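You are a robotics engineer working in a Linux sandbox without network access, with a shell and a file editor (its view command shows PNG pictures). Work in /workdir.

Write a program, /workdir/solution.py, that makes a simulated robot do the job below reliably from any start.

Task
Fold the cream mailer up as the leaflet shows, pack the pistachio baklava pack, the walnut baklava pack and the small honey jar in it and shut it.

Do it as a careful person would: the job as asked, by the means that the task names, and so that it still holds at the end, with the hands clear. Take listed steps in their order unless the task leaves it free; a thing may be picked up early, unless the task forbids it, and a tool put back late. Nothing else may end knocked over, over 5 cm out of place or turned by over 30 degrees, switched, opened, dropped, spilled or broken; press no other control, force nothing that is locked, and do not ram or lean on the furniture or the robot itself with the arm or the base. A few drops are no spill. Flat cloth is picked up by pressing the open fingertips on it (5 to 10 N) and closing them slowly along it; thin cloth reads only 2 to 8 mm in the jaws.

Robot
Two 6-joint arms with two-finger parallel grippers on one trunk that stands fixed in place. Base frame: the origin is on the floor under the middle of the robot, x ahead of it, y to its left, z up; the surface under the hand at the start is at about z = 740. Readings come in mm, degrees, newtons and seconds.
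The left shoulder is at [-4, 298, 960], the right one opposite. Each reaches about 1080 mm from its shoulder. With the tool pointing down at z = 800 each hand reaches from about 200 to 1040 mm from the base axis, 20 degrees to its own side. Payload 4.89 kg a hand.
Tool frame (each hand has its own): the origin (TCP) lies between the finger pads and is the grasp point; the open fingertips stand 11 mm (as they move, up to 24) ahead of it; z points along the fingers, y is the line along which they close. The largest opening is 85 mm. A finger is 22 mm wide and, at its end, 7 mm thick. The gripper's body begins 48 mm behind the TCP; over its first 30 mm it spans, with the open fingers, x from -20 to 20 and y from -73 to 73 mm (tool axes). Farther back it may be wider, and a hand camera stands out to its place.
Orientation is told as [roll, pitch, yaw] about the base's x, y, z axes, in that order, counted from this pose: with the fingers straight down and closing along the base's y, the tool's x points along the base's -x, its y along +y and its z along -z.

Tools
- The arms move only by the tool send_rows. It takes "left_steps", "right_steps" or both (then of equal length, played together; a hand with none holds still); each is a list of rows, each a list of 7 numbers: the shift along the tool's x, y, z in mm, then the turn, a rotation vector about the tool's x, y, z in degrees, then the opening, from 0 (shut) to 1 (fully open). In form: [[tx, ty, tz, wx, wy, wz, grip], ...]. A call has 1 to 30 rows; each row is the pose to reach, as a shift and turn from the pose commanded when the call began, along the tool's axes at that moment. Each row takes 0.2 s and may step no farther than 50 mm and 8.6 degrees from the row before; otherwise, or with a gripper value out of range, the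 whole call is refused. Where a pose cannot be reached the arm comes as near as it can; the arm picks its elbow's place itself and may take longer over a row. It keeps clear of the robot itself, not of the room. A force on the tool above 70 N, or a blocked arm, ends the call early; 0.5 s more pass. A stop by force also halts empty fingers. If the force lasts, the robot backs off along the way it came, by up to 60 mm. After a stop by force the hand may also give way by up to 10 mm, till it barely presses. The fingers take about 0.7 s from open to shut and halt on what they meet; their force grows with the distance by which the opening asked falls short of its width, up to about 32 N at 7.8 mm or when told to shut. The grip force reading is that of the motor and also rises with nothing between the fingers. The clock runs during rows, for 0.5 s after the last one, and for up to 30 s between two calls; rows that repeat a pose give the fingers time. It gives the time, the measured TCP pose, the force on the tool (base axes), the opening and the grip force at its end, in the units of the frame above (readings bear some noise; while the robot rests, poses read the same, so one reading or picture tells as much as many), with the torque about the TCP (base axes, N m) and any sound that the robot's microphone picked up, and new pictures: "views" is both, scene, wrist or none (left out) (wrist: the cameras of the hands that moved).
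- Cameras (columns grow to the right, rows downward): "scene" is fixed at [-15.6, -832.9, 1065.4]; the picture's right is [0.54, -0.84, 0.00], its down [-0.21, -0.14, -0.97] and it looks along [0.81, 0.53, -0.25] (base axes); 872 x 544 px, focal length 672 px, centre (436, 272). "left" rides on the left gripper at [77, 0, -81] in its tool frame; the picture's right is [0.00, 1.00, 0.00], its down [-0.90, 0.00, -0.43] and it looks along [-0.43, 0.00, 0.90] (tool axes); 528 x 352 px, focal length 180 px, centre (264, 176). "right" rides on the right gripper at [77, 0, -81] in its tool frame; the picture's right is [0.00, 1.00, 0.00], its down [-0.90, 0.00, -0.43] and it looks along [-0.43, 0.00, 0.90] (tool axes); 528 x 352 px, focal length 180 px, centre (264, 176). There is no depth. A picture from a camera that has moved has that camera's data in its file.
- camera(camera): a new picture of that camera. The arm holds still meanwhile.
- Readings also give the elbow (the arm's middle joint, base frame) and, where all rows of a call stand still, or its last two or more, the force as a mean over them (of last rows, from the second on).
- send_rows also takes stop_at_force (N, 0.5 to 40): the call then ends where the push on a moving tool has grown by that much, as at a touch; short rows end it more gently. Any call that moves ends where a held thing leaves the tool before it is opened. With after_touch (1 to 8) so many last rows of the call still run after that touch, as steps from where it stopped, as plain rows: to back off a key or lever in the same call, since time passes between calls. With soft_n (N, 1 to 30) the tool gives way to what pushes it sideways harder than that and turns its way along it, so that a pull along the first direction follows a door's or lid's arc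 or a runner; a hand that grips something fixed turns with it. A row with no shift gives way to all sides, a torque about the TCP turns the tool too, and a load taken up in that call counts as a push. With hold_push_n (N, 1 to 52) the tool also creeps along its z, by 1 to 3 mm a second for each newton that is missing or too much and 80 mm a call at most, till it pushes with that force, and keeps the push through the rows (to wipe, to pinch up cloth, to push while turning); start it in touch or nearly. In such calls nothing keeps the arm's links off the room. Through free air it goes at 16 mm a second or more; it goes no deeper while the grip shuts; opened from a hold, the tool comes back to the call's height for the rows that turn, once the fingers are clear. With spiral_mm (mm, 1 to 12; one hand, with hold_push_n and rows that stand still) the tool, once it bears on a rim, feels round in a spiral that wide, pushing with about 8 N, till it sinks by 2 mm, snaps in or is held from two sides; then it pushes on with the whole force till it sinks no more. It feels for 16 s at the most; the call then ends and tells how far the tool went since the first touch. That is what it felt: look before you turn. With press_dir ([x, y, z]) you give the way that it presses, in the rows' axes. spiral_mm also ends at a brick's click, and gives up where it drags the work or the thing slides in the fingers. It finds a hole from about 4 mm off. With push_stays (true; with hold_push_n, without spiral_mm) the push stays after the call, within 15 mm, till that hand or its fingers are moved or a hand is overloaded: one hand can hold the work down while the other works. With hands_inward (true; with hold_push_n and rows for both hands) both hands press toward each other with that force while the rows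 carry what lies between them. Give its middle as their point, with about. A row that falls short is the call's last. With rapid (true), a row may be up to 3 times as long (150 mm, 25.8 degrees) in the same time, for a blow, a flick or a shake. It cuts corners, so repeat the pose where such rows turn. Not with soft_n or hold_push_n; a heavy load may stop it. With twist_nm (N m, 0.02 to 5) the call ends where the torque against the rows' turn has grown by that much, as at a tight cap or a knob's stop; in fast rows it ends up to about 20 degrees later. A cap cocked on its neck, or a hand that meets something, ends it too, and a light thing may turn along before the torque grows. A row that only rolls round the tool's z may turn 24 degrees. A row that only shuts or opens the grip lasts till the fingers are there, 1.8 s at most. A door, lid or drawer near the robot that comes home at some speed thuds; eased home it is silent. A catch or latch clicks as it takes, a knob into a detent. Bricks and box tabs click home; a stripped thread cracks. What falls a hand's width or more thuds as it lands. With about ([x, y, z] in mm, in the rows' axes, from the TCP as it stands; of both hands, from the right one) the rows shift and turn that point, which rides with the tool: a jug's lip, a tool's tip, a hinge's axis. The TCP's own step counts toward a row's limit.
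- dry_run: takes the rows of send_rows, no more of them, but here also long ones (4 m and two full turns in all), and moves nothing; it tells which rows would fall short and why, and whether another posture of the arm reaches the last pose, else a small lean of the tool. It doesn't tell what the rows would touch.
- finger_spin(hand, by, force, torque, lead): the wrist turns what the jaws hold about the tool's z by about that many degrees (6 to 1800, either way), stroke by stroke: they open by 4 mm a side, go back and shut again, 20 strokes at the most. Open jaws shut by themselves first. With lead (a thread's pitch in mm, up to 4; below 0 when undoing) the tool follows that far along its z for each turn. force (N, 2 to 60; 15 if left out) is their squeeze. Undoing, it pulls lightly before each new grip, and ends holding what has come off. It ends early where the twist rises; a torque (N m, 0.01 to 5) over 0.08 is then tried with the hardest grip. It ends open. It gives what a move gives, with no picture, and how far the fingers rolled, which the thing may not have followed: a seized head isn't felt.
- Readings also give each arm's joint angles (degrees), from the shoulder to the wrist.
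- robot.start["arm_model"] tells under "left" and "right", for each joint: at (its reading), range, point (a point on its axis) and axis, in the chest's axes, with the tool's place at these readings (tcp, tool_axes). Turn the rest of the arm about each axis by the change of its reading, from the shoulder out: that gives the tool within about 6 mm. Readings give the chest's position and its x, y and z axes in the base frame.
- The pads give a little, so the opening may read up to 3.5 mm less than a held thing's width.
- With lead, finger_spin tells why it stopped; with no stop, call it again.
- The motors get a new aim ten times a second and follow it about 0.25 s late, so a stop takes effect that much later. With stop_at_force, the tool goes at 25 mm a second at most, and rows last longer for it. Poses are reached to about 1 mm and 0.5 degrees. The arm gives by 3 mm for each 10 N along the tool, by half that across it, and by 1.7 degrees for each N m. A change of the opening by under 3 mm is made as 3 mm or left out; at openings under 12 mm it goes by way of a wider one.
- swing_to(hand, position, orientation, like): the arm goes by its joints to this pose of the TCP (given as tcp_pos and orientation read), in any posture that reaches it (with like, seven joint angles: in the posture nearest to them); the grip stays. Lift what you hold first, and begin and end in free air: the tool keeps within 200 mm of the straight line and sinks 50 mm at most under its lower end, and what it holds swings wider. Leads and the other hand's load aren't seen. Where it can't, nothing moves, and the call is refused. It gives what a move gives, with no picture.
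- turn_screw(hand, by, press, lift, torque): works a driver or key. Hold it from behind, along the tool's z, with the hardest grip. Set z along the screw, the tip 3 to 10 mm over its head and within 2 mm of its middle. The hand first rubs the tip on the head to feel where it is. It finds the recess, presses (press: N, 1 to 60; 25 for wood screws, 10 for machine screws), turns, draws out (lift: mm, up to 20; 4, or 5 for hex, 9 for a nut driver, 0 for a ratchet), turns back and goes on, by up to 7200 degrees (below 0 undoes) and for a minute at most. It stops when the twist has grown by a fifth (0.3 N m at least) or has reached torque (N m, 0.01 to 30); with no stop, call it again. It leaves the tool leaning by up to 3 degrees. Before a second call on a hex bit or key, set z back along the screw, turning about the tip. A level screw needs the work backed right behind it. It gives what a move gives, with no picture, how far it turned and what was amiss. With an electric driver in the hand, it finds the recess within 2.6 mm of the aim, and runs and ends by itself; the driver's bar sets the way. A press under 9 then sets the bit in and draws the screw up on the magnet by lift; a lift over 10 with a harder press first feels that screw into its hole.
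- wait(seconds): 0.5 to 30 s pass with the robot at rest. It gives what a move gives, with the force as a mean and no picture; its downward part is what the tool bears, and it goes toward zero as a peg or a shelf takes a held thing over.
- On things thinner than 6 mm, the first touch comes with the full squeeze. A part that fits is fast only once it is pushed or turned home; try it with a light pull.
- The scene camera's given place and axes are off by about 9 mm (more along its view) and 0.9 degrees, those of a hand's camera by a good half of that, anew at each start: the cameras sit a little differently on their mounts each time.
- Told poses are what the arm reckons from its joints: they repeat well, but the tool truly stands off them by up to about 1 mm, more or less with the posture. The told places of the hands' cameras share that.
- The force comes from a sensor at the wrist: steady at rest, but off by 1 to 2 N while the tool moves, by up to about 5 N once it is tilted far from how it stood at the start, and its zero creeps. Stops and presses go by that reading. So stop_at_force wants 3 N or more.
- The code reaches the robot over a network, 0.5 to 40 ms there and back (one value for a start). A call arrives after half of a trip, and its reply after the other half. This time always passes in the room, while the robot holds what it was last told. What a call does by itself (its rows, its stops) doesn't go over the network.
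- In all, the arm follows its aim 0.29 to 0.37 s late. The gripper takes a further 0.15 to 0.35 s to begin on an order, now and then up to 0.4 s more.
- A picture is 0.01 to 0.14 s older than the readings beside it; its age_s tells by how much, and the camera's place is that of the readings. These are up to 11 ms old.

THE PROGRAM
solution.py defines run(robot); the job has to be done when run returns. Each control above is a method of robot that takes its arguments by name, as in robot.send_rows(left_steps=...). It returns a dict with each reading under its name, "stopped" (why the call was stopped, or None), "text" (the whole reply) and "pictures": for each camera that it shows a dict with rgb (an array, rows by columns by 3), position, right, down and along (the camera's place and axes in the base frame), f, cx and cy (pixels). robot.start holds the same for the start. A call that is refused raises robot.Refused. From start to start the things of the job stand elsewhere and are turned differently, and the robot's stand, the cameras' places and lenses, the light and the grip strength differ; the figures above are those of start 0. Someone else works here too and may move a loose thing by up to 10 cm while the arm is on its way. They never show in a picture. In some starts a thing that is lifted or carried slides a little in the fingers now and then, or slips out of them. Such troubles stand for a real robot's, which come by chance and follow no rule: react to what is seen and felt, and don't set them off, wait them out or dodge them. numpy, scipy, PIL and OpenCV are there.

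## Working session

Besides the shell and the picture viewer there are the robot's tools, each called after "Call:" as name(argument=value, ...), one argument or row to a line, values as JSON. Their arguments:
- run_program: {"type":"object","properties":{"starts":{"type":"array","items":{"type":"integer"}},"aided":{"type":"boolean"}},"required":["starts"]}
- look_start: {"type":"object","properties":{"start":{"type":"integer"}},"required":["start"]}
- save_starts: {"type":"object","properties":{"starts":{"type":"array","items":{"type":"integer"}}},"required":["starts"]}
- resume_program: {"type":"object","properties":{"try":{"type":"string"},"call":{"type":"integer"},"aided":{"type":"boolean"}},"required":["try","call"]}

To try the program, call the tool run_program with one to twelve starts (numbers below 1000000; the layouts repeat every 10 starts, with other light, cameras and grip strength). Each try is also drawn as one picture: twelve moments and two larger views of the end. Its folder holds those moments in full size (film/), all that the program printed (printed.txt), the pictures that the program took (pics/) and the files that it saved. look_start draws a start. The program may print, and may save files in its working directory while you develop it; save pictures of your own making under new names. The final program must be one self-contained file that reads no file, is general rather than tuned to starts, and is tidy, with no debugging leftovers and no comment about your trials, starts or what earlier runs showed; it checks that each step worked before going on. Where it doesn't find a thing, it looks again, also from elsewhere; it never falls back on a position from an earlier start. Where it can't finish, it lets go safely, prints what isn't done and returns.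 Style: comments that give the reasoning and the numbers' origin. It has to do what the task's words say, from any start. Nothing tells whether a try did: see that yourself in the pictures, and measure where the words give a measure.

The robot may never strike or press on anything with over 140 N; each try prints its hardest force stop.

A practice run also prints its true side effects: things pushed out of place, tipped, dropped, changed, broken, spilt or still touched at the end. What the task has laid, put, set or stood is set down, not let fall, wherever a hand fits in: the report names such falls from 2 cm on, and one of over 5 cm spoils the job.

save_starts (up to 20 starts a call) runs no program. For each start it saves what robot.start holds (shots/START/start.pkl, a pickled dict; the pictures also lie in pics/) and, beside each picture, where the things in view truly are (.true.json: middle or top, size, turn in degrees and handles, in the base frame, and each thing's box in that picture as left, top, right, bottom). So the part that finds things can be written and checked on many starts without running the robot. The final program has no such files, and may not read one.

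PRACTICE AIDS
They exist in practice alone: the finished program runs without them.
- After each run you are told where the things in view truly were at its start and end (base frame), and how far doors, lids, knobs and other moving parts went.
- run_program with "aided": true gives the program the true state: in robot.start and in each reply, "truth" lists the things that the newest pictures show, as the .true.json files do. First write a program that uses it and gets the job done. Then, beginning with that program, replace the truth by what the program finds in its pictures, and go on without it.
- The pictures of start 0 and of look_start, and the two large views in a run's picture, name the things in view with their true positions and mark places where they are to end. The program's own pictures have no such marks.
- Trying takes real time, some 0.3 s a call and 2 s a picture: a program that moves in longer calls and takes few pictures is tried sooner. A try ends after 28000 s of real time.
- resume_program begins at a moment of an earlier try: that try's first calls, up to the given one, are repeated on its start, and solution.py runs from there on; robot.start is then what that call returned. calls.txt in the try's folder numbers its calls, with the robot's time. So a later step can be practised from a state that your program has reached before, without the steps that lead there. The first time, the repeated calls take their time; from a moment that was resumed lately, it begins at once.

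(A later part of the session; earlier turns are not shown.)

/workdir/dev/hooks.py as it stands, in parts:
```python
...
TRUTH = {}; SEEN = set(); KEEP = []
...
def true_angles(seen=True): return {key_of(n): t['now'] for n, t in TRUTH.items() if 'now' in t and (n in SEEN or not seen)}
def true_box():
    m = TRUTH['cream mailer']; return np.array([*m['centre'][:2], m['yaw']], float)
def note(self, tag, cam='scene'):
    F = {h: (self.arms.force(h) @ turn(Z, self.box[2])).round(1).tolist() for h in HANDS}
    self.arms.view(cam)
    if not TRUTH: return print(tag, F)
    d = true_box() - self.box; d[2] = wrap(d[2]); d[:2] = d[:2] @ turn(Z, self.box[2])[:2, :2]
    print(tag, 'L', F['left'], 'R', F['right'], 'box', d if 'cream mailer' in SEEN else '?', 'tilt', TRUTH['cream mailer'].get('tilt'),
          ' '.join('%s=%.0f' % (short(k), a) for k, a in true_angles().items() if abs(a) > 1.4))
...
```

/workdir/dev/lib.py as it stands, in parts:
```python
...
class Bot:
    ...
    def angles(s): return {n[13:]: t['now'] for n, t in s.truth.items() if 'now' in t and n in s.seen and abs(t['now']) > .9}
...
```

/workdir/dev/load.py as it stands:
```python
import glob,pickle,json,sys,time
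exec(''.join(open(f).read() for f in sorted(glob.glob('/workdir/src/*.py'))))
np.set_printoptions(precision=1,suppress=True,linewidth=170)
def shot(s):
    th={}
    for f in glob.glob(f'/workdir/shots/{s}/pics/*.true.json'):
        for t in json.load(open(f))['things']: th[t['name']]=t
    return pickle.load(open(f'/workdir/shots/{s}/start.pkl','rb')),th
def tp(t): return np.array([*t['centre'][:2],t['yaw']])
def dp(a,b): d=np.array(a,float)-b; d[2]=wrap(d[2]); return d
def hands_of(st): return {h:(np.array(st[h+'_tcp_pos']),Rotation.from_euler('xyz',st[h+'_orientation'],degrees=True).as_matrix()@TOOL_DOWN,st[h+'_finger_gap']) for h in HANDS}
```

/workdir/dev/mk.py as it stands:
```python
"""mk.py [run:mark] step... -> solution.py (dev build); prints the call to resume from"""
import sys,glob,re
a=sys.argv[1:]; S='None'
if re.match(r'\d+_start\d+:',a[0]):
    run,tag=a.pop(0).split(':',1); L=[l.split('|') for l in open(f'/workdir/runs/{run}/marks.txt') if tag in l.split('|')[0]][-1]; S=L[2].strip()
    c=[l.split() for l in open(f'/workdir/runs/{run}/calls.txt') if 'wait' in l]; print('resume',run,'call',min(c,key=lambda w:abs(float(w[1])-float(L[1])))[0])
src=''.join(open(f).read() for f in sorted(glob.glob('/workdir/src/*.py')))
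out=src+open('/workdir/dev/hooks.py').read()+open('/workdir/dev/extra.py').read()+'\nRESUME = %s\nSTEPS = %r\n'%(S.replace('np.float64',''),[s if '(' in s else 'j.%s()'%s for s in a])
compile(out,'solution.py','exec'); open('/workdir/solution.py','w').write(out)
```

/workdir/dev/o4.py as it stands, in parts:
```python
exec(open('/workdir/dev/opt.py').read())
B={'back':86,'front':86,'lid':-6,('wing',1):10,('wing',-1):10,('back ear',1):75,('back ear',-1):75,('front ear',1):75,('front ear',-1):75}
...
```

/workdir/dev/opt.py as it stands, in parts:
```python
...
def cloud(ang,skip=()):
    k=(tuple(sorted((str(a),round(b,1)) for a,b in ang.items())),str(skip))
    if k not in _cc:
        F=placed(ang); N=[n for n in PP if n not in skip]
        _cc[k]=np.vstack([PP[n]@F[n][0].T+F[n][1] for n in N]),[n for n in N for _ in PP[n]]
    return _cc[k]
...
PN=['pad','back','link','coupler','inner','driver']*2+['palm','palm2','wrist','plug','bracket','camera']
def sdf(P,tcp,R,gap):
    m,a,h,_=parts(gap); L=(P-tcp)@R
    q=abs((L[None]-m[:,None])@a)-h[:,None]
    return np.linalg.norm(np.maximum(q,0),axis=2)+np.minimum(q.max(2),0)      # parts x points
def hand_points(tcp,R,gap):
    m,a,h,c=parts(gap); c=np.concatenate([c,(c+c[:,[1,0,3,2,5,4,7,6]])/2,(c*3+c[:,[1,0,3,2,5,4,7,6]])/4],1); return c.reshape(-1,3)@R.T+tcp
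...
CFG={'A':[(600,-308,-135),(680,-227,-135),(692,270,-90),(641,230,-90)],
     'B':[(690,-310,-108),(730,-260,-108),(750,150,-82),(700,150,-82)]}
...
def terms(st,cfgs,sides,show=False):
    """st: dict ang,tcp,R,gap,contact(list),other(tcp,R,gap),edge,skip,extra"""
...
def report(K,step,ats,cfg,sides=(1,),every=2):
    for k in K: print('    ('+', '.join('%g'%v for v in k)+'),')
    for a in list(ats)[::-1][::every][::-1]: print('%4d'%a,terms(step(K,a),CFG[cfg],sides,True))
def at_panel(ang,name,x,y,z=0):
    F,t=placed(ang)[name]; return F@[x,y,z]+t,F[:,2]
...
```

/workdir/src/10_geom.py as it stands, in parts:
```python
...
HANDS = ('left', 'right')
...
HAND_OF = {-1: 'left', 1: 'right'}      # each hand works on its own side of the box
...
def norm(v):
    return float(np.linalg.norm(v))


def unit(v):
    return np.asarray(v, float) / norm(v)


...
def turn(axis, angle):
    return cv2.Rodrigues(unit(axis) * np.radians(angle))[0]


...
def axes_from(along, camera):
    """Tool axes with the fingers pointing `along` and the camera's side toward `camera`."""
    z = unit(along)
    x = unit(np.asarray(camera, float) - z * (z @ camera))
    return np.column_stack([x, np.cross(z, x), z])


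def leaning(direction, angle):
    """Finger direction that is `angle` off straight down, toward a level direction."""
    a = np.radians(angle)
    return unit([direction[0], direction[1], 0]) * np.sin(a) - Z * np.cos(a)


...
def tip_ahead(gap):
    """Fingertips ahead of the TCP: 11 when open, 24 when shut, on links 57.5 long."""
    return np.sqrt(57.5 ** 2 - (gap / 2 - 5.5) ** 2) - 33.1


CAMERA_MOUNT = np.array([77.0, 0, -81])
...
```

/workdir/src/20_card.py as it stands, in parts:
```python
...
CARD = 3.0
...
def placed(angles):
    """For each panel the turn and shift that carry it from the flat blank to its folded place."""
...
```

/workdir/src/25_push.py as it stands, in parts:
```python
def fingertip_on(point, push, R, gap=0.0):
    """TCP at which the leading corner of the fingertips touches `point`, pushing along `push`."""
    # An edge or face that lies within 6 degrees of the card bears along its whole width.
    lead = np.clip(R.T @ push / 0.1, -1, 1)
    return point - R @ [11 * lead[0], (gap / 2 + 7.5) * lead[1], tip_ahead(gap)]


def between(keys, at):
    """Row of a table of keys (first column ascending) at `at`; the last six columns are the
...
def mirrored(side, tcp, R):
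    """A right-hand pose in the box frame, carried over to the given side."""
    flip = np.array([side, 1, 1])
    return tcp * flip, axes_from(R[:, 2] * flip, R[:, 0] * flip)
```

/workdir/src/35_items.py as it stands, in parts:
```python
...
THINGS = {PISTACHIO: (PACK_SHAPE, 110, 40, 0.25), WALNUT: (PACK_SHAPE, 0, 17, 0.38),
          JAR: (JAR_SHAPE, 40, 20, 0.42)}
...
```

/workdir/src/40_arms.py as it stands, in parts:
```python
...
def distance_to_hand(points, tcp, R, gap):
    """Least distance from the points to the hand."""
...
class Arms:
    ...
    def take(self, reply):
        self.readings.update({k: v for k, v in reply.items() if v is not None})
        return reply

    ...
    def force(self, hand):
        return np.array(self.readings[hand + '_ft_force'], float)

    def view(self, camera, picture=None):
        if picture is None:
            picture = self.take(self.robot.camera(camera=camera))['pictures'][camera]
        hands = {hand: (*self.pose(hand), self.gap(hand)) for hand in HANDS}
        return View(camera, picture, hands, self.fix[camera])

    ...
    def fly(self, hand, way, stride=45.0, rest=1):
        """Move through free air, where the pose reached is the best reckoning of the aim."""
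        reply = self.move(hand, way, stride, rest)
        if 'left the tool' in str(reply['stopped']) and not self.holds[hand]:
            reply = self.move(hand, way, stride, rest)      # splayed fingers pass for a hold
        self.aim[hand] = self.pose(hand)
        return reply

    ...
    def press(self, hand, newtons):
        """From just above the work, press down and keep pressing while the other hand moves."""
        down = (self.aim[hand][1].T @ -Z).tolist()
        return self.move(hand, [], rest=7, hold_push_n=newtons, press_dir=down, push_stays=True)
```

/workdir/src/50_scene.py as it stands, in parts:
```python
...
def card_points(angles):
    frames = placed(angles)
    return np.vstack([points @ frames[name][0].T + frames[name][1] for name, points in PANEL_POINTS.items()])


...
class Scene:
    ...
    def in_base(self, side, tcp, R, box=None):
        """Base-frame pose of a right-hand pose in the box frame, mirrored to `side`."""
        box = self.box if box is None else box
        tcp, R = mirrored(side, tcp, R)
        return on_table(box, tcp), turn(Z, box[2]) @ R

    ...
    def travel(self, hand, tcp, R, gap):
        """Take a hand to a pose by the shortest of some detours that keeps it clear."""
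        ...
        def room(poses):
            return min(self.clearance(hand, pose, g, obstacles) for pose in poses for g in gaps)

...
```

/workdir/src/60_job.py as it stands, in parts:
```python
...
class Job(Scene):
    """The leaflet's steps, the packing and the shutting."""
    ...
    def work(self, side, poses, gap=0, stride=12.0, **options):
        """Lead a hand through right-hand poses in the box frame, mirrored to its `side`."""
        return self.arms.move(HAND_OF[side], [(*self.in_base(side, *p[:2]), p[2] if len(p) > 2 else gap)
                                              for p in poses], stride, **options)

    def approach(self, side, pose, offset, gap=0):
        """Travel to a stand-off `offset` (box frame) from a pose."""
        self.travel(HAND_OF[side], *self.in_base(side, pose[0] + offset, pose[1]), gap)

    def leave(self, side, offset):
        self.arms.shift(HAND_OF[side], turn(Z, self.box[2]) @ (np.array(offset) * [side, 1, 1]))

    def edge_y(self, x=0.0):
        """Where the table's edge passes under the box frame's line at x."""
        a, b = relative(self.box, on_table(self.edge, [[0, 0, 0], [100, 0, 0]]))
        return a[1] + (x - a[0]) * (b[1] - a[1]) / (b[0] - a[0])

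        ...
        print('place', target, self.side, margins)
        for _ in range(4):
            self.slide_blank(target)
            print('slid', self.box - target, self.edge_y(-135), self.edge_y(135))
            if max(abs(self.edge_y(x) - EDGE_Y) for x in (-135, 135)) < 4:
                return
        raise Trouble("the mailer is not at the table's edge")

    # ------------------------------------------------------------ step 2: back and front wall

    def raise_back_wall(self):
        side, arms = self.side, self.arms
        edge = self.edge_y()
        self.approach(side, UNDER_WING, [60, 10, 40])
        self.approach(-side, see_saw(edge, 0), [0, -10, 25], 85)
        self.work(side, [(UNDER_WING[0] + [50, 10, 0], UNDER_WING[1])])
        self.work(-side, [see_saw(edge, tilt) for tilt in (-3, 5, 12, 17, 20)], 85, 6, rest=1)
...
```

```bash
cd /workdir; cat > src/45_moves.py <<'E'


# ---------------------------------------------------------------- the folds, as hand poses
# All are given for the right hand in the box frame and mirrored for the left. The finger and
# camera directions come from a search for the widest clearance between the hand's boxes and
# the card, within both arms' reach.
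#
# A crease springs back by 0.455 of its bend plus 4 degrees (measured by bending and letting
# go), so a wall has to be bent to about 150 degrees to stay upright.

EDGE_Y = -32.0      # the table's edge under the blank: the front wall and a strip hang over it


def on_panel(angles, name, x, y):
    """A point of a panel's outer face (as placed in the flat blank), and the way into the card."""
    R, t = placed(angles)[name]
    return R @ [x, y, 0] + t, R[:, 2]


def pushing(keys, name, angle, angles=None):
    """Hand pose that holds a panel at `angle`; keys: (angle, x, y, fingers, camera)."""
    (x, y), R = between(keys, angle)
    return fingertip_on(*on_panel({**(angles or {}), name: angle}, name, x, y), R), R


def pressing(x, y, R, gap=0.0, height=0.0):
    """Hand pose with the fingertips on the lying card at (x, y), or `height` above it."""
    return fingertip_on(np.array([x, y, CARD + height]), -Z, R, gap), R


def from_front(lean):
    return axes_from(leaning(Y, lean), -Z)


# The hand slips under the wing like a spatula and works in toward the back wall itself. Only
# the tip goes under at first: tipped by over 20 degrees, the free blank would slide off.
UNDER_WING = pressing(110, 185, axes_from((-0.73, 0.05, -0.68), (-0.68, -0.2, 0.7)), height=2)
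BACK_KEYS = [(38, 84, 140, -0.83, -0.15, -0.54, -0.40, -0.45, 0.80),
             (60, 77, 113, -0.87, -0.29, -0.40, -0.03, -0.73, 0.68),
             (90, 76, 106, -0.81, -0.29, -0.51, 0.05, -0.90, 0.43),
             (120, 55, 106, -0.69, -0.33, -0.65, 0.32, -0.94, 0.14),
             (150, 40, 106, -0.60, -0.31, -0.74, 0.54, -0.83, -0.10)]
# The overbent lid meets a hand at this lean and is bent back a little, which makes room later.
FRONT_HAND = from_front(47)
FRONT_KEYS = [(angle, -14, y, *FRONT_HAND[:, 2], *FRONT_HAND[:, 0]) for angle, y in ((30, -107), (90, -101))]
FRONT_HOLD = pressing(46, 16, axes_from((-0.48, 0.16, -0.86), (0.22, -0.93, -0.29)))
FLOOR_HOLD = pressing(40, 6, axes_from((-0.22, 0.24, -0.94), (0.84, -0.44, -0.31)))
EAR_KEYS = {'back ear': [(a, 129, 92, -0.33, 0.48, -0.81, 0.35, -0.72, -0.60) for a in (0, 1)],
            'front ear': [(a, 130, -84, -0.31, 0.20, -0.93, -0.05, -0.98, -0.20) for a in (0, 1)]}


def see_saw(edge_y, tilt):
    """Open fingers pressing the overhang down, so that the blank tips up about the table's edge."""
    point = np.array([0, edge_y, 0]) + turn(X, tilt) @ [0, -35, CARD]
    return fingertip_on(point, -Z, FRONT_HAND, 85), FRONT_HAND


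def jaws(inner_x, outer_x, y, z, lean):
    """Pose and opening with the two pads' faces at these x, and the tips' middle at y and z."""
    R, gap = from_front(lean), outer_x - inner_x
    return np.array([(inner_x + outer_x) / 2, y, z]) - tip_ahead(gap) * R[:, 2], R, gap


# One finger lifts the side from under its overhang and bends the top fold over; the other then
# comes down outside the wall and keeps it upright while the jaws shut on both layers.
SIDE_LIFT = [jaws(150, 235, -56, -32, 55), jaws(150, 235, -54, 0, 55), jaws(147, 232, -50, 16, 55),
             jaws(138, 223, -38, 30, 52), jaws(122, 207, -34, 46, 48), jaws(104, 189, -32, 56, 45)]
SIDE_OVER = [jaws(112, 197, -32, 80, 42), jaws(108, 193, -30, 105, 38), jaws(90, 175, -28, 112, 35),
             jaws(72, 157, -20, 102, 35), jaws(62, 147, -8, 86, 35), jaws(60, 140, 4, 72, 35)]
SIDE_DOWN = [jaws(66, 138, 14, 58, 35), jaws(70, 134, 20, 44, 35), jaws(66, 116, 22, 42, 35),
             jaws(60, 98, 22, 42, 35), jaws(70, 96, 22, 34, 35), jaws(79, 95, 22, 28, 35)]
E
python3 - <<'E'
s=open('/workdir/src/60_job.py').read()
a=s.index("    # ------------------------------------------------------------ step 2")
s=s[:a]+'''    # ------------------------------------------------------------ steps 2 to 5: the walls

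    def hold(self, side, pose, newtons=25):
        """Pin the floor down with shut fingers: a crease takes ten times the mailer's weight."""
        self.approach(side, pose, -120 * pose[1][:, 2])
        self.work(side, [(pose[0] - 25 * pose[1][:, 2], pose[1]), (pose[0] + Z, pose[1])], stride=20)
        self.arms.press(HAND_OF[side], newtons)

    def release(self, side):
        """Take the load off straight up, so as not to drag the card, then back out."""
        hand = HAND_OF[side]
        tcp, R = self.arms.aim[hand]
        self.arms.fly(hand, [(tcp + k * Z, R) for k in (3, 6, 10)] + [(tcp + 20 * Z - 110 * R[:, 2], R)], 30)

    def overbend(self, side, keys, name, start):
        """Push a wall over till its ears bear on the side panels, at 150 degrees and some 20 N."""
        hand = HAND_OF[side]
        self.work(side, [pushing(keys, name, a) for a in np.arange(start, 143, 7)], rest=1)
        for angle in range(146, 175, 4):
            self.work(side, [pushing(keys, name, angle)])
            self.note('  at %d' % angle)
            if norm(self.arms.force(hand)) > 17:
                break
        self.work(side, [pushing(keys, name, a) for a in np.linspace(angle - 5, 70, 10)])

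    def raise_back_wall(self):
        side, arms = self.side, self.arms
        edge = self.edge_y()
        self.approach(side, UNDER_WING, [55, 0, 40])
        self.approach(-side, see_saw(edge, 0), [0, -10, 25], 85)
        self.work(side, [(UNDER_WING[0] + [45, 0, 3], UNDER_WING[1])])
        self.work(-side, [see_saw(edge, tilt) for tilt in (-3, 5, 12, 17, 20)], 85, 6, rest=1)
        self.work(side, [UNDER_WING], rest=1)
        self.note('under')
        over = [pressing(0, y, FRONT_HAND, 85, up) for y, up in ((edge - 30, 22), (-15, 22), (-15, 0))]
        self.work(-side, [see_saw(edge, tilt) for tilt in (16, 12, 8)] + over, 85, 7)
        arms.press(HAND_OF[-side], 30)
        self.note('held')
        self.work(side, [(UNDER_WING[0] + [-5, -15, 22], UNDER_WING[1]), pushing(BACK_KEYS, 'back', 38)])
        self.note('38')
        self.overbend(side, BACK_KEYS, 'back', 44)
        self.note('rest')
        self.leave(side, [90, 30, 60])
        self.release(-side)
        self.angles.update({'back': 84, 'lid': -6, ('wing', side): 10, ('back ear', 1): -12, ('back ear', -1): -12})

    def raise_front_wall(self):
        side = self.side
        self.hold(side, FRONT_HOLD, 30)
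        self.see_box(-side)
        under = pushing(FRONT_KEYS, 'front', -20)
        self.approach(-side, under, [0, -35, -5])
        self.work(-side, [under])
        self.overbend(-side, FRONT_KEYS, 'front', -10)
        self.leave(-side, [0, -50, 50])
        self.angles.update({'front': 84, ('front ear', 1): -12, ('front ear', -1): -12})
        self.see_box(-side)
        self.release(side)

    def fold_ear(self, side, name):
        """Sweep an ear round with a fingertip; from 140 degrees it comes back to about 72."""
        walls = {wall: self.angles[wall] for wall in ('front', 'back')}
        sweep = [pushing(EAR_KEYS[name], (name, 1), a, walls) for a in np.arange(-30, 146, 12.5)]
        self.approach(side, sweep[0], [45, 0, 10])
        self.work(side, sweep, rest=1)
        self.note('  peak')
        tcp, R = sweep[-6]
        self.work(side, sweep[-2:-7:-1] + [(tcp - 45 * R[:, 2] + [8, 0, 0], R), (tcp - 100 * R[:, 2], R)])
        self.angles[name, side] = 72

    def roll_side(self, side):
        self.approach(side, SIDE_LIFT[0], [0, -45, 10], 85)
        for tag, way in (('lift', SIDE_LIFT), ('over', SIDE_OVER), ('down', SIDE_DOWN)):
            for i, pose in enumerate(way):
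                self.work(side, [pose], stride=8, rest=1)
                self.note('  %s %d' % (tag, i))
        self.work(side, [jaws(88, 92, 22, 28, 35)], 0, rest=4)
        print('gap', self.arms.gap(HAND_OF[side]))
        self.note('pinched')
        tcp, R, _ = jaws(74, 106, 22, 28, 35)
        self.work(side, [(tcp, R)], 32, rest=3)
        self.note('opened')
        self.work(side, [(tcp - 100 * R[:, 2], R)], 32, 20)
        self.angles.update({(name, side): 90 for name in ('outer', 'top', 'inner', 'front ear', 'back ear')})

    def fold_sides(self):
        for side, ears, roll in ((-self.side, True, False), (self.side, True, True), (-self.side, False, True)):
            self.hold(-side, FLOOR_HOLD)
            self.see_box(side)
            if ears:
                for name in EAR_KEYS:
                    self.fold_ear(side, name)
                    self.see_box(side)
            if roll:
                self.roll_side(side)
                self.see_box(side)
            self.release(-side)


def edge_poses(side):
    """(hand's side, pose) for the most stretched and lowest poses at the table's edge."""
    poses = [(side, pushing(BACK_KEYS, 'back', a)) for a in (38, 60)]
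    poses += [(side, (UNDER_WING[0] + [x, 0, 0], UNDER_WING[1])) for x in (0, 45)]
    return poses + [(s, pose) for s in (1, -1) for pose in (
        FLOOR_HOLD, pushing(EAR_KEYS['back ear'], ('back ear', 1), -30, {'back': 84}))]
'''
open('/workdir/src/60_job.py','w').write(s)
E
cat > dev/extra.py <<'E'
def box_view(self, side, eye=(190, -170, 220), target=(20, 10, 35)):
    hand = HAND_OF[side]; eye = np.array(eye, float); sight = unit(np.array(target) - eye)
    R0 = axes_from(sight, -Z); R = R0 @ turn(Y, 18)
    self.travel(hand, *self.in_base(side, eye - R @ CAMERA_MOUNT, R), 85)
    return self.arms.view(hand)
def see_box(self, side):
    v = box_view(self, side); hand = HAND_OF[side]
    KEEP.append(dict(camera=hand, picture=v.picture, hands={h: (*self.arms.pose(h), self.arms.gap(h)) for h in HANDS}, fix=self.arms.fix[hand], box=self.box.copy(), angles=dict(self.angles), tbox=true_box(), tang=true_angles(False), seen=list(true_angles()), edge=self.edge, things={n: TRUTH.get(n) for n in THINGS}))
    self.note('see', None); self.box = true_box(); self.angles.update({k: a for k, a in true_angles().items() if abs(a) > 1 or k in self.angles})
Job.see_box = see_box
E
sed -i 's/^    self.arms.view(cam)$/    if cam: self.arms.view(cam)/' dev/hooks.py
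python3 dev/mk.py 012_start8:survey bring_to_edge raise_back_wall "j.see_box(-1)" raise_front_wall
```

```text
resume 012_start8 call 15
```

Call:
resume_program(
  try="012_start8",
  call=15,
  aided=true,
)

```text
start 8: the program ran to its end; ended at 146 s after 91 calls; force stops 0; side effects: none; picture: runs/016_start8/film.png
truly, at the start (base frame, mm): cream mailer middle [699.0, -322.0, 741.0], turned -126.0 degrees; pistachio baklava pack middle [934.0, -87.0, 754.0], turned -95.0 degrees; cream mailer inside top [702.0, -324.0, 743.0], turned -126.0 degrees; walnut baklava pack middle [978.0, -278.0, 754.0], turned -11.0 degrees; small honey jar middle [618.0, -639.0, 756.0], turned -164.0 degrees; cream mailer right front ear middle [562.0, -365.0, 741.0], turned to -0.0 degrees (shut 90.0, open 0.0); cream mailer right inner wall middle [587.0, -477.0, 741.0], turned to 0.0 degrees (shut 90.0, open 0.0); cream mailer right wall top middle [607.0, -450.0, 741.0], turned to 0.0 degrees (shut 90.0, open 0.0); cream mailer right outer wall middle [626.0, -422.0, 741.0], turned to -0.0 degrees (shut 90.0, open 0.0); cream mailer left front ear middle [697.0, -178.0, 741.0], turned to -0.0 degrees (shut 90.0, open 0.0); cream mailer front wall middle [629.0, -271.0, 741.0], turned to 0.0 degrees (shut 90.0, open 0.0); cream mailer right back ear middle [701.0, -465.0, 741.0], turned to 0.0 degrees (shut 90.0, open 0.0); cream mailer left wall top middle [791.0, -194.0, 741.0], turned to 0.0 degrees (shut 90.0, open 0.0); cream mailer left inner wall middle [811.0, -167.0, 741.0], turned to 0.0 degrees (shut 90.0, open 0.0); cream mailer left outer wall middle [772.0, -221.0, 741.0], turned to -0.0 degrees (shut 90.0, open 0.0)
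truly, at the end (base frame, mm): cream mailer middle [603.0, -282.0, 741.0], turned -129.0 degrees; pistachio baklava pack middle [934.0, -87.0, 754.0], turned -95.0 degrees; cream mailer inside top [606.0, -285.0, 743.0], turned -129.0 degrees; walnut baklava pack middle [978.0, -278.0, 754.0], turned -11.0 degrees; small honey jar middle [618.0, -639.0, 756.0], turned -164.0 degrees; cream mailer right front ear middle [479.0, -322.0, 771.0], turned to -35.8 degrees (shut 90.0, open 0.0); cream mailer right outer wall middle [525.0, -378.0, 742.0], turned to 0.1 degrees (shut 90.0, open 0.0); cream mailer right wall top middle [503.0, -404.0, 742.0], turned to 0.1 degrees (shut 90.0, open 0.0); cream mailer front wall middle [560.0, -246.0, 772.0], turned to 90.6 degrees (shut 90.0, open 0.0); cream mailer right back ear middle [597.0, -425.0, 742.0], turned to 0.1 degrees (shut 90.0, open 0.0); cream mailer right inner wall middle [482.0, -430.0, 742.0], turned to -0.1 degrees (shut 90.0, open 0.0); cream mailer left front ear middle [618.0, -152.0, 771.0], turned to -35.8 degrees (shut 90.0, open 0.0); cream mailer back wall middle [671.0, -337.0, 742.0], turned to 0.1 degrees (shut 90.0, open 0.0); cream mailer right lid wing middle [672.0, -471.0, 750.0], turned to 22.9 degrees (shut 90.0, open 0.0); cream mailer left outer wall middle [682.0, -186.0, 742.0], turned to 0.1 degrees (shut 90.0, open 0.0); cream mailer left wall top middle [703.0, -160.0, 742.0], turned to 0.0 degrees (shut 90.0, open 0.0)
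truly, parts that move: cream mailer right front ear turns from 90 (shut) to 0 (open) degrees: -0 at the start, -74.8 to 0.1 on the way, -35.8 at the end; cream mailer right inner wall turns from 90 (shut) to 0 (open) degrees: 0 at the start, -0.1 to 0 on the way, -0.1 at the end; cream mailer right wall top turns from 90 (shut) to 0 (open) degrees: 0 at the start, 0 to 0.2 on the way, 0.1 at the end; cream mailer right outer wall turns from 90 (shut) to 0 (open) degrees: -0 at the start, -0 to 0.1 on the way, 0.1 at the end; cream mailer left front ear turns from 90 (shut) to 0 (open) degrees: -0 at the start, -74.8 to -0 on the way, -35.8 at the end; cream mailer front wall turns from 90 (shut) to 0 (open) degrees: 0 at the start, -0.1 to 160.2 on the way, 90.6 at the end; cream mailer right back ear turns from 90 (shut) to 0 (open) degrees: 0 at the start, 0 to 0.1 on the way, 0.1 at the end; cream mailer left wall top turns from 90 (shut) to 0 (open) degrees: 0 at the start, 0 to 0 on the way, 0 at the end
66233766233766
slid [22.7 -0.6 -1.3] -51.49890674855616 -45.36617702679881
  change [-22.7   0.6   1.3]
  agreed 0.25
  change [-10.5   0.8   1.6]
  agreed 0.21103896103896103
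  change [-3.5  0.5  0.8]
  agreed 0.21753246753246752
  change [-1.8  0.4  0.5]
  agreed 0.237012987012987
  change [-0.2  0.1  0.2]
slid [-1.1  0.8 -0.1] -31.013898743109966 -30.335067995685616
under L [-0.1, -0.4, 0.8] R [1.1, 0.4, -0.9] box [ 0.8 -3.2  0.2] tilt 20 
held L [-0.3, -3.1, 30.7] R [1.8, 0.7, -1.0] box [ -9.7 -12.4   6.2] tilt 0 back=7 lid=4 wR=10
38 L [-0.2, -2.8, 30.7] R [0.7, 0.0, -1.5] box [ -9.7 -12.4   6.2] tilt 0 wR=23
  at 146 L [0.3, -2.5, 30.9] R [0.3, 0.0, -0.6] box [ -9.7 -12.4   6.2] tilt 0 wR=23
  at 150 L [-0.1, -2.3, 30.4] R [0.3, 0.1, -1.1] box [ -9.7 -12.4   6.2] tilt 0 wR=23
  at 154 L [-0.2, -2.1, 30.5] R [0.1, -0.1, -1.1] box [ -9.7 -12.4   6.2] tilt 0 wR=23
  at 158 L [0.1, -2.5, 30.7] R [0.6, 0.3, -0.8] box [ -9.7 -12.4   6.2] tilt 0 wR=23
  at 162 L [-0.3, -2.2, 30.8] R [0.1, -0.1, -0.7] box [ -9.7 -12.4   6.2] tilt 0 wR=23
  at 166 L [-0.1, -2.1, 30.4] R [0.6, 0.1, -0.2] box [ -9.7 -12.4   6.2] tilt 0 wR=23
  at 170 L [-0.3, -1.8, 30.8] R [0.2, 0.1, -0.7] box [ -9.7 -12.4   6.2] tilt 0 wR=23
  at 174 L [-0.3, -1.9, 30.7] R [0.1, 0.1, -0.3] box [ -9.7 -12.4   6.2] tilt 0 wR=23
rest L [-0.6, -3.4, 31.2] R [0.4, -0.5, -1.2] box [ -9.7 -12.4   6.2] tilt 0 wR=23
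see L [-0.1, -0.7, -1.2] R [0.2, -0.2, -1.2] box [-10.4 -17.4   6.2] tilt 0 wR=23
see L [-0.8, -0.5, -0.7] R [2.0, -2.8, 29.9] box [0. 0. 0.] tilt 0 wR=23
  at 146 L [-0.5, -8.6, 2.8] R [1.8, -0.8, 29.2] box [0.1 1.4 0. ] tilt 0 front=138 wR=23 feR=-6 feL=-6
  at 150 L [-1.4, -9.5, 5.2] R [2.1, -0.8, 28.8] box [0.1 1.4 0. ] tilt 0 front=142 wR=23 feR=-14 feL=-14
  at 154 L [-2.0, -10.5, 7.3] R [1.9, -0.5, 28.6] box [0.1 1.4 0. ] tilt 0 front=144 wR=23 feR=-20 feL=-20
  at 158 L [-1.9, -11.8, 9.1] R [1.9, -0.1, 28.6] box [0.1 1.4 0. ] tilt 0 front=147 wR=23 feR=-27 feL=-27
  at 162 L [-1.4, -11.5, 10.9] R [1.8, -0.3, 28.5] box [0.1 1.4 0. ] tilt 0 front=149 wR=23 feR=-33 feL=-33
  at 166 L [-1.4, -9.6, 11.2] R [1.9, 0.0, 28.5] box [0.1 1.4 0. ] tilt 0 front=153 wR=23 feR=-50 feL=-50
  at 170 L [-0.3, -5.7, 10.9] R [2.2, -0.0, 28.7] box [0.1 1.4 0. ] tilt 0 front=159 wR=23 feR=-70 feL=-70
  at 174 L [-0.6, -7.7, 14.2] R [1.8, 0.3, 28.2] box [0.1 1.4 0. ] tilt 0 front=160 wR=23 feR=-75 feL=-75
see L [-0.4, -0.8, -0.5] R [2.1, -0.6, 29.1] box [0.1 1.4 0. ] tilt 0 front=91 wR=23 feR=-36 feL=-36
```

```bash
cd /workdir; python3 - <<'E'
s=open('/workdir/src/45_moves.py').read()
a=s.index("# The hand slips under"); b=s.index("             (60, 77")
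s=s[:a]+'''# The hand slips under the wing like a spatula and works in toward the back wall itself.
BACK_KEYS = [(42, 77, 128, -0.86, -0.25, -0.45, -0.25, -0.52, 0.82),
'''+s[b:]
s=s.replace("# The overbent lid meets a hand at this lean and is bent back a little, which makes room later.\n","")
a=s.index("def see_saw"); b=s.index("def jaws")
s=s[:a]+'''def see_saw(edge_y, tilt):
    """Open fingers astride the table's edge: one tips the blank up, the other lays it down again.

    The overbent lid later meets this hand and is bent back a little, which makes room.
    """
    tcp, R = pressing(0, 0, turn(Z, -30) @ FRONT_HAND, 85, 0.5)
    return edge_y * Y + turn(X, tilt) @ tcp, turn(X, tilt) @ R


'''+s[b:]
open('/workdir/src/45_moves.py','w').write(s)
s=open('/workdir/src/60_job.py').read()
a=s.index("    def overbend"); b=s.index("    def raise_front_wall")
s=s[:a]+'''    def overbend(self, side, keys, name, start, peak=164):
        """Push a wall over and let it come back; hand and wall give by some 13 degrees."""
        self.work(side, [pushing(keys, name, a) for a in np.linspace(start, peak, 24)], rest=3)
        self.note('  peak')
        self.work(side, [pushing(keys, name, a) for a in np.linspace(peak - 6, 68, 12)])

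    def raise_back_wall(self):
        side, arms = self.side, self.arms
        edge, under = self.edge_y(), pushing(BACK_KEYS, 'back', 42)
        self.approach(side, under, [110, 10, 40])
        self.approach(-side, see_saw(edge, 0), [0, -10, 25], 85)
        self.work(-side, [see_saw(edge, tilt) for tilt in range(0, 38, 4)], 85, 6, rest=1)
        self.note('tipped')
        self.work(side, [(under[0] + [70, 10, 5], under[1]), under], rest=1)
        self.note('under')
        self.work(-side, [see_saw(edge, tilt) for tilt in range(32, -9, -4)], 85, 6)
        self.note('laid')
        arms.press(HAND_OF[-side], 28)
        self.note('held')
        self.overbend(side, BACK_KEYS, 'back', 46)
        self.note('rest')
        self.leave(side, [90, 30, 60])
        self.release(-side)
        self.angles.update({'back': 84, 'lid': -6, ('wing', side): 10, ('back ear', 1): -12, ('back ear', -1): -12})

'''+s[b:]
s=s.replace('''    poses = [(side, pushing(BACK_KEYS, 'back', a)) for a in (38, 60)]
    poses += [(side, (UNDER_WING[0] + [x, 0, 0], UNDER_WING[1])) for x in (0, 45)]
''','''    tcp, R = pushing(BACK_KEYS, 'back', 42)
    poses = [(side, (tcp + [x, x / 7, 0], R)) for x in (0, 35, 70)] + [(side, pushing(BACK_KEYS, 'back', 60))]
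''')
open('/workdir/src/60_job.py','w').write(s)
E
cat > dev/o1.py <<'E'
exec(open('/workdir/dev/opt.py').read())
HOLD=(*mirrored(-1,*see_saw(-32,-8)),85)
for t in (0,36,-8):
    p,R=mirrored(-1,*see_saw(-32,t)); print(t,[p+R@[11,s*46,11] for s in (1,-1)],[p+R@[-11,s*46,11] for s in (1,-1)], terms(dict(ang={},tilt=t,tcp=p,R=R,gap=85,edge=-32,hand=-1,contact=[p+R@[0,s*46,11] for s in (1,-1)]),CFG['A'],(1,),True))
def step(K,a):
    (x,y),R=between(K,a); ang={'back':a,('back ear',1):ears(a),('back ear',-1):ears(a),('wing',1):np.interp(a,[35,45,55,75],[24,20,14,4]),'lid':np.interp(a,[20,60,125,150],[0,0,4,-26])}
    c,n=at_panel(ang,'back',x,y); return dict(ang=ang,tcp=fingertip_on(c,n,R),R=R,contact=[c],other=HOLD,edge=-30)
report(np.array(BACK_KEYS),step,range(42,156,8),'A',every=1)
p,R=pushing(BACK_KEYS,'back',42)
for t in (28,32,36): print(t,[terms(dict(ang={'back':-6,'lid':-2},tilt=t,tcp=p+o,R=R,edge=-32),CFG['A'],(1,),True)[:28] for o in ([0,0,0],[35,5,2],[70,10,5],[110,10,40])])
for a in (130,140,150,155): print(a,[distance_to_hand(card_points({'back':a,'lid':l}),*HOLD).round() for l in (0,-10,-20,-30,-40,-50)])
E
python3 dev/o1.py
```

```text
0 [array([-39.9, -54.9,   3.4]), array([39.8, -8.9,  3.4])] [array([-47.4, -42. ,  19.5]), array([32.3,  4. , 19.5])] camera/front 9(9) | table pad 3 things 99 | reach 664 spin -38..-19 sing 56 low 300
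36 [array([-39.9, -52.6, -10.7]), array([ 39.8, -15.4,  16.3])] [array([-47.4, -51.5,  10. ]), array([ 32.3, -14.3,  37. ])] camera/front 9(9) | table pad 15 things 99 | reach 686 spin -27..-21 sing 46 low 300
-8 [array([-39.9, -54.2,   6.6]), array([39.8, -8.7,  0.2])] [array([-47.4, -39.1,  20.7]), array([32.3,  6.4, 14.3])] camera/front 9(9) | table pad -0 things 99 | reach 678 spin -38..-19 sing 59 low 300
    (42, 77, 128, -0.86, -0.25, -0.45, -0.25, -0.52, 0.82),
    (60, 77, 113, -0.87, -0.29, -0.4, -0.03, -0.73, 0.68),
    (90, 76, 106, -0.81, -0.29, -0.51, 0.05, -0.9, 0.43),
    (120, 55, 106, -0.69, -0.33, -0.65, 0.32, -0.94, 0.14),
    (150, 40, 106, -0.6, -0.31, -0.74, 0.54, -0.83, -0.1),
  42 inner/('wing', 1) -2(5) | table pad 30 things 45 | other 112 | reach 798 spin 36..65 sing 26 low 160
  50 inner/('wing', 1) -1(4) | table pad 33 things 47 | other 101 | reach 792 spin 25..55 sing 25 low 159
  58 inner/('wing', 1) 1(4) | table coupler 36 things 52 | other 91 | reach 788 spin 14..45 sing 23 low 154
  66 inner/('wing', 1) 2(4) | table coupler 37 things 63 | other 83 | reach 783 spin 9..39 sing 25 low 161
  74 inner/('wing', 1) 3(4) | table coupler 40 things 72 | other 75 | reach 778 spin 7..35 sing 26 low 171
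  82 link/('back ear', 1) 5(5) | table coupler 43 things 80 | other 68 | reach 773 spin 5..31 sing 28 low 180
  90 link/('back ear', 1) 5(5) | table coupler 44 things 92 | other 61 | reach 768 spin 2..27 sing 30 low 187
  98 link/('back ear', 1) 8(5) | table coupler 48 things 99 | other 54 | reach 772 spin 0..21 sing 33 low 197
 106 camera/('wing', 1) 9(9) | table back 43 things 99 | other 48 | reach 775 spin -4..16 sing 35 low 207
 114 camera/('wing', 1) 12(9) | table back 43 things 99 | other 43 | reach 778 spin -7..12 sing 38 low 215
 122 pad/back 8(0) | table pad 41 things 99 | other 36 | reach 780 spin -10..8 sing 40 low 222
 130 pad/lid 8(0) | table pad 39 things 99 | other 29 | reach 780 spin -13..4 sing 42 low 225
 138 pad/back 9(0) | table pad 35 things 99 | other 22 | reach 779 spin -16..0 sing 44 low 226
 146 pad/lid 7(0) | table pad 30 things 99 | other 16 | reach 779 spin -19..-2 sing 46 low 226
 154 coupler/('back ear', 1) 12(9) | table pad 24 things 99 | other 9 | reach 777 spin -20..-4 sing 47 low 223
28 ["inner/('wing', 1) -7(9) | ta", "link/('wing', 1) -0(9) | tab", "back/('wing', 1) 21(9) | tab", "pad/('wing', 1) 49(9) | tabl"]
32 ["palm2/('wing', 1) -4(9) | ta", "inner/('wing', 1) 10(9) | ta", "back/('wing', 1) 32(9) | tab", "pad/('wing', 1) 46(9) | tabl"]
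36 ["inner/('wing', 1) 10(9) | ta", "inner/('wing', 1) 22(9) | ta", "inner/('wing', 1) 42(9) | ta", "pad/('wing', 1) 47(9) | tabl"]
130 [np.float64(0.0), np.float64(2.0), np.float64(2.0), np.float64(2.0), np.float64(2.0), np.float64(2.0)]
140 [np.float64(0.0), np.float64(0.0), np.float64(0.0), np.float64(2.0), np.float64(2.0), np.float64(2.0)]
150 [np.float64(0.0), np.float64(0.0), np.float64(0.0), np.float64(0.0), np.float64(2.0), np.float64(2.0)]
155 [np.float64(0.0), np.float64(0.0), np.float64(0.0), np.float64(0.0), np.float64(0.0), np.float64(0.0)]
```

```bash
cd /workdir; cat > dev/t9.py <<'E'
exec(open('/workdir/dev/opt.py').read())
for lean in (52,56,60,64):
  def ss(tilt):
    tcp, R = pressing(0, -2, turn(Z, -30) @ from_front(lean), 85, 0.5)
    return mirrored(-1,-32 * Y + turn(X, tilt) @ tcp, turn(X, tilt) @ R)
  p,R=ss(-6); p=p+2.3*Z; H=(p,R,85); out=[]
  for a in (145,150,154):
    for l in range(10,-70,-2):
        P,n=cloud({'back':a,'lid':l},skip=('floor','front')); d=sdf(P,*H); i,j=np.unravel_index(d.argmin(),d.shape)
        if d.min()>1.5: break
        last=(PN[i],n[j],P[j].round())
    out.append((a,l,last))
  print(lean,out, terms(dict(ang={},tcp=ss(0)[0],R=ss(0)[1],gap=85,edge=-32,hand=-1,contact=[p+R@[0,s*46,11] for s in (1,-1)]),CFG['A'],(1,),True)[:22], sdf(hand_points(*pushing(BACK_KEYS,'back',154),0),*H).min().round())
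E
python3 dev/t9.py
```

```text
52 [(145, -24, ('plug', 'lid', array([ 27., -44., 114.]))), (150, -30, ('plug', 'lid', array([ 27., -49., 117.]))), (154, -38, ('link', 'lid', array([ 75., -11.,  53.])))] camera/front 7(9) | ta 10.0
56 [(145, -20, ('plug', 'lid', array([ 35., -54., 116.]))), (150, -28, ('plug', 'lid', array([ 35., -52., 115.]))), (154, -34, ('plug', 'lid', array([ 35., -51., 113.])))] camera/front 6(9) | ta 10.0
60 [(145, -16, ('plug', 'lid', array([ 35., -59., 112.]))), (150, -24, ('plug', 'lid', array([ 35., -58., 111.]))), (154, -30, ('plug', 'lid', array([ 35., -57., 109.])))] camera/front 5(9) | ta 11.0
64 [(145, -12, ('plug', 'lid', array([ 35., -64., 107.]))), (150, -20, ('plug', 'lid', array([ 35., -63., 106.]))), (154, -26, ('plug', 'tuck', array([ 44., -69., 112.])))] camera/front 5(9) | ta 11.0
```

```bash
cd /workdir; sed -i 's/pressing(0, 0, turn(Z, -30) @ FRONT_HAND, 85, 0.5)/pressing(0, -2, turn(Z, -30) @ from_front(58), 85, 0.5)/' src/45_moves.py; sed -i 's/for tilt in range(32, -9, -4)\], 85, 6)/for tilt in range(30, -7, -4)], 85, 6)/' src/60_job.py; head -c 900 runs/016_start8/printed.txt; python3 dev/mk.py 016_start8:bring_to_edge raise_back_wall "j.see_box(-1)" raise_front_wall
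```

```text
place [ 608.9 -301.5 -135.1] 1 [27.3 40.  29.3]
  change [-90.7  20.2  -9.1]
  agreed 0.08766233766233766
slid [22.7 -0.6 -1.3] -51.49890674855616 -45.36617702679881
  change [-22.7   0.6   1.3]
  agreed 0.25
  change [-10.5   0.8   1.6]
  agreed 0.21103896103896103
  change [-3.5  0.5  0.8]
  agreed 0.21753246753246752
  change [-1.8  0.4  0.5]
  agreed 0.237012987012987
  change [-0.2  0.1  0.2]
slid [-1.1  0.8 -0.1] -31.013898743109966 -30.335067995685616
under L [-0.1, -0.4, 0.8] R [1.1, 0.4, -0.9] box [ 0.8 -3.2  0.2] tilt 20 
held L [-0.3, -3.1, 30.7] R [1.8, 0.7, -1.0] box [ -9.7 -12.4   6.2] tilt 0 back=7 lid=4 wR=10
38 L [-0.2, -2.8, 30.7] R [0.7, 0.0, -1.5] box [ -9.7 -12.4   6.2] tilt 0 wR=23
  at 146 L [0.3, -2.5, 30.9] R [0.3, 0.0, -0.6] box [ -9.7 -12.4   6.2] tilt 0 wR=23
  at 150 L [-0.1, -2.3, 30.4] R [0.3, 0.1, -1.1] box [ -9.7 -12.4   6.2] tilt 0 wR=23
  at 154 L [-0.2resume 016_start8 call 40
```

Call:
resume_program(
  try="016_start8",
  call=40,
  aided=true,
)

```text
start 8: the program ran to its end; ended at 132 s after 35 calls; force stops 0; side effects: none; picture: runs/017_start8/film.png
truly, at the start (base frame, mm): cream mailer middle [699.0, -322.0, 741.0], turned -126.0 degrees; pistachio baklava pack middle [934.0, -87.0, 754.0], turned -95.0 degrees; cream mailer inside top [702.0, -324.0, 743.0], turned -126.0 degrees; walnut baklava pack middle [978.0, -278.0, 754.0], turned -11.0 degrees; small honey jar middle [618.0, -639.0, 756.0], turned -164.0 degrees; cream mailer right front ear middle [562.0, -365.0, 741.0], turned to -0.0 degrees (shut 90.0, open 0.0); cream mailer right inner wall middle [587.0, -477.0, 741.0], turned to 0.0 degrees (shut 90.0, open 0.0); cream mailer right wall top middle [607.0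, -450.0, 741.0], turned to 0.0 degrees (shut 90.0, open 0.0); cream mailer right outer wall middle [626.0, -422.0, 741.0], turned to -0.0 degrees (shut 90.0, open 0.0); cream mailer left front ear middle [697.0, -178.0, 741.0], turned to -0.0 degrees (shut 90.0, open 0.0); cream mailer front wall middle [629.0, -271.0, 741.0], turned to 0.0 degrees (shut 90.0, open 0.0); cream mailer right back ear middle [701.0, -465.0, 741.0], turned to 0.0 degrees (shut 90.0, open 0.0); cream mailer left wall top middle [791.0, -194.0, 741.0], turned to 0.0 degrees (shut 90.0, open 0.0); cream mailer left inner wall middle [811.0, -167.0, 741.0], turned to 0.0 degrees (shut 90.0, open 0.0); cream mailer left outer wall middle [772.0, -221.0, 741.0], turned to -0.0 degrees (shut 90.0, open 0.0)
truly, at the end (base frame, mm): cream mailer middle [602.0, -299.0, 741.0], turned -137.0 degrees; pistachio baklava pack middle [934.0, -87.0, 754.0], turned -95.0 degrees; cream mailer inside top [605.0, -301.0, 743.0], turned -137.0 degrees; walnut baklava pack middle [978.0, -278.0, 754.0], turned -11.0 degrees; small honey jar middle [618.0, -639.0, 756.0], turned -164.0 degrees; cream mailer right lid wing middle [592.0, -440.0, 851.0], turned to 7.9 degrees (shut 90.0, open 0.0); cream mailer right back ear middle [567.0, -428.0, 767.0], turned to -11.4 degrees (shut 90.0, open 0.0); cream mailer right front ear middle [472.0, -326.0, 769.0], turned to -16.2 degrees (shut 90.0, open 0.0); cream mailer right outer wall middle [512.0, -383.0, 742.0], turned to 0.1 degrees (shut 90.0, open 0.0); cream mailer right wall top middle [487.0, -406.0, 742.0], turned to 0.1 degrees (shut 90.0, open 0.0); cream mailer lid middle [670.0, -371.0, 849.0], turned to -5.4 degrees (shut 90.0, open 0.0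); cream mailer front wall middle [559.0, -253.0, 771.0], turned to 77.9 degrees (shut 90.0, open 0.0); cream mailer back wall middle [648.0, -347.0, 771.0], turned to 71.0 degrees (shut 90.0, open 0.0); cream mailer right inner wall middle [463.0, -429.0, 742.0], turned to -0.1 degrees (shut 90.0, open 0.0); cream mailer left front ear middle [638.0, -170.0, 769.0], turned to -16.2 degrees (shut 90.0, open 0.0); cream mailer tuck flap middle [693.0, -395.0, 924.0], turned to 0.0 degrees (shut 90.0, open 0.0)
truly, parts that move: cream mailer right front ear turns from 90 (shut) to 0 (open) degrees: -0 at the start, -34.4 to 0.1 on the way, -16.2 at the end; cream mailer right inner wall turns from 90 (shut) to 0 (open) degrees: 0 at the start, -0.1 to 0 on the way, -0.1 at the end; cream mailer right wall top turns from 90 (shut) to 0 (open) degrees: 0 at the start, 0 to 0.2 on the way, 0.1 at the end; cream mailer right outer wall turns from 90 (shut) to 0 (open) degrees: -0 at the start, -0 to 0.1 on the way, 0.1 at the end; cream mailer left front ear turns from 90 (shut) to 0 (open) degrees: -0 at the start, -34.4 to -0 on the way, -16.2 at the end; cream mailer front wall turns from 90 (shut) to 0 (open) degrees: 0 at the start, 0 to 149.1 on the way, 77.9 at the end; cream mailer right back ear turns from 90 (shut) to 0 (open) degrees: 0 at the start, -29.4 to 0.1 on the way, -11.4 at the end; cream mailer left wall top turns from 90 (shut) to 0 (open) degrees: 0 at the start, 0 to 0 on the way, 0 at the end
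tipped L [0.5, 0.2, 3.2] R [0.6, 0.5, -1.0] box [ 0.8 -7.4  0.2] tilt 36 
under L [0.7, -0.3, 3.7] R [0.6, -0.1, -1.1] box [ 0.1 -8.1  0.2] tilt 36 
laid L [3.0, 1.2, 11.5] R [0.6, 0.4, -2.6] box [ 0.1 -3.9  0.2] tilt 20 wR=12 lid=4 back=9
held L [1.8, 3.5, 26.1] R [2.0, 0.3, -1.1] box [ 0.1 -3.9  0.2] tilt 10 wR=21 lid=6 back=20
  peak L [1.1, 0.0, 28.1] R [8.3, 6.8, 20.9] box [-0.6 -3.2  0.2] tilt 0 beR=-29 wR=8 lid=-21 back=148
rest L [1.2, -0.5, 29.0] R [0.2, 0.1, -1.1] box [-0.6 -3.2  0.2] tilt 0 beR=-11 wR=8 lid=-5 back=73
see L [-0.2, -0.9, -0.9] R [0.1, -0.1, -1.4] box [ 1.6 -6.7 -0.8] tilt 0 beR=-11 wR=8 lid=-5 back=72
see L [-0.5, -0.8, -1.0] R [1.5, -2.4, 30.7] box [0. 0. 0.] tilt 0 beR=-11 wR=8 lid=-5 back=72 beL=-11
  peak L [-1.7, -11.7, 13.0] R [2.1, 1.6, 28.5] box [-0.   2.8 -1. ] tilt 0 beR=-11 wR=8 lid=-5 back=71 feR=-34 feL=-34 front=149
see L [-0.7, -1.3, -1.0] R [2.3, 0.6, 29.9] box [-0.   2.8 -1. ] tilt 0 beR=-11 wR=8 lid=-5 back=71 feR=-16 feL=-16 front=78 beL=-11
```

```bash
cd /workdir; cat >> dev/extra.py <<'E'
def crease_test(j):
    j.hold(1, FRONT_HOLD, 30); j.see_box(-1)
    P = lambda a: pushing(FRONT_KEYS, 'front', a)
    j.approach(-1, P(60), [0, -50, 30]); j.work(-1, [P(60)])
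    def cyc(tag, peak, secs, low=66):
        j.work(-1, [P(a) for a in np.linspace(70, peak, 12)], rest=3); j.note(tag + ' peak')
        if secs: j.arms.take(j.arms.robot.wait(seconds=secs)); j.note('   after hold')
        j.work(-1, [P(a) for a in np.linspace(peak - 6, low, 10)]); j.note('   rest')
    cyc('again', 164, 0); cyc('again', 164, 0); cyc('hold10', 164, 10); cyc('hold25', 164, 25)
    j.arms.take(j.arms.robot.wait(seconds=20)); j.note('later')
E
python3 dev/mk.py 017_start8:raise_front "crease_test(j)"
```

```text
resume 017_start8 call 75
```

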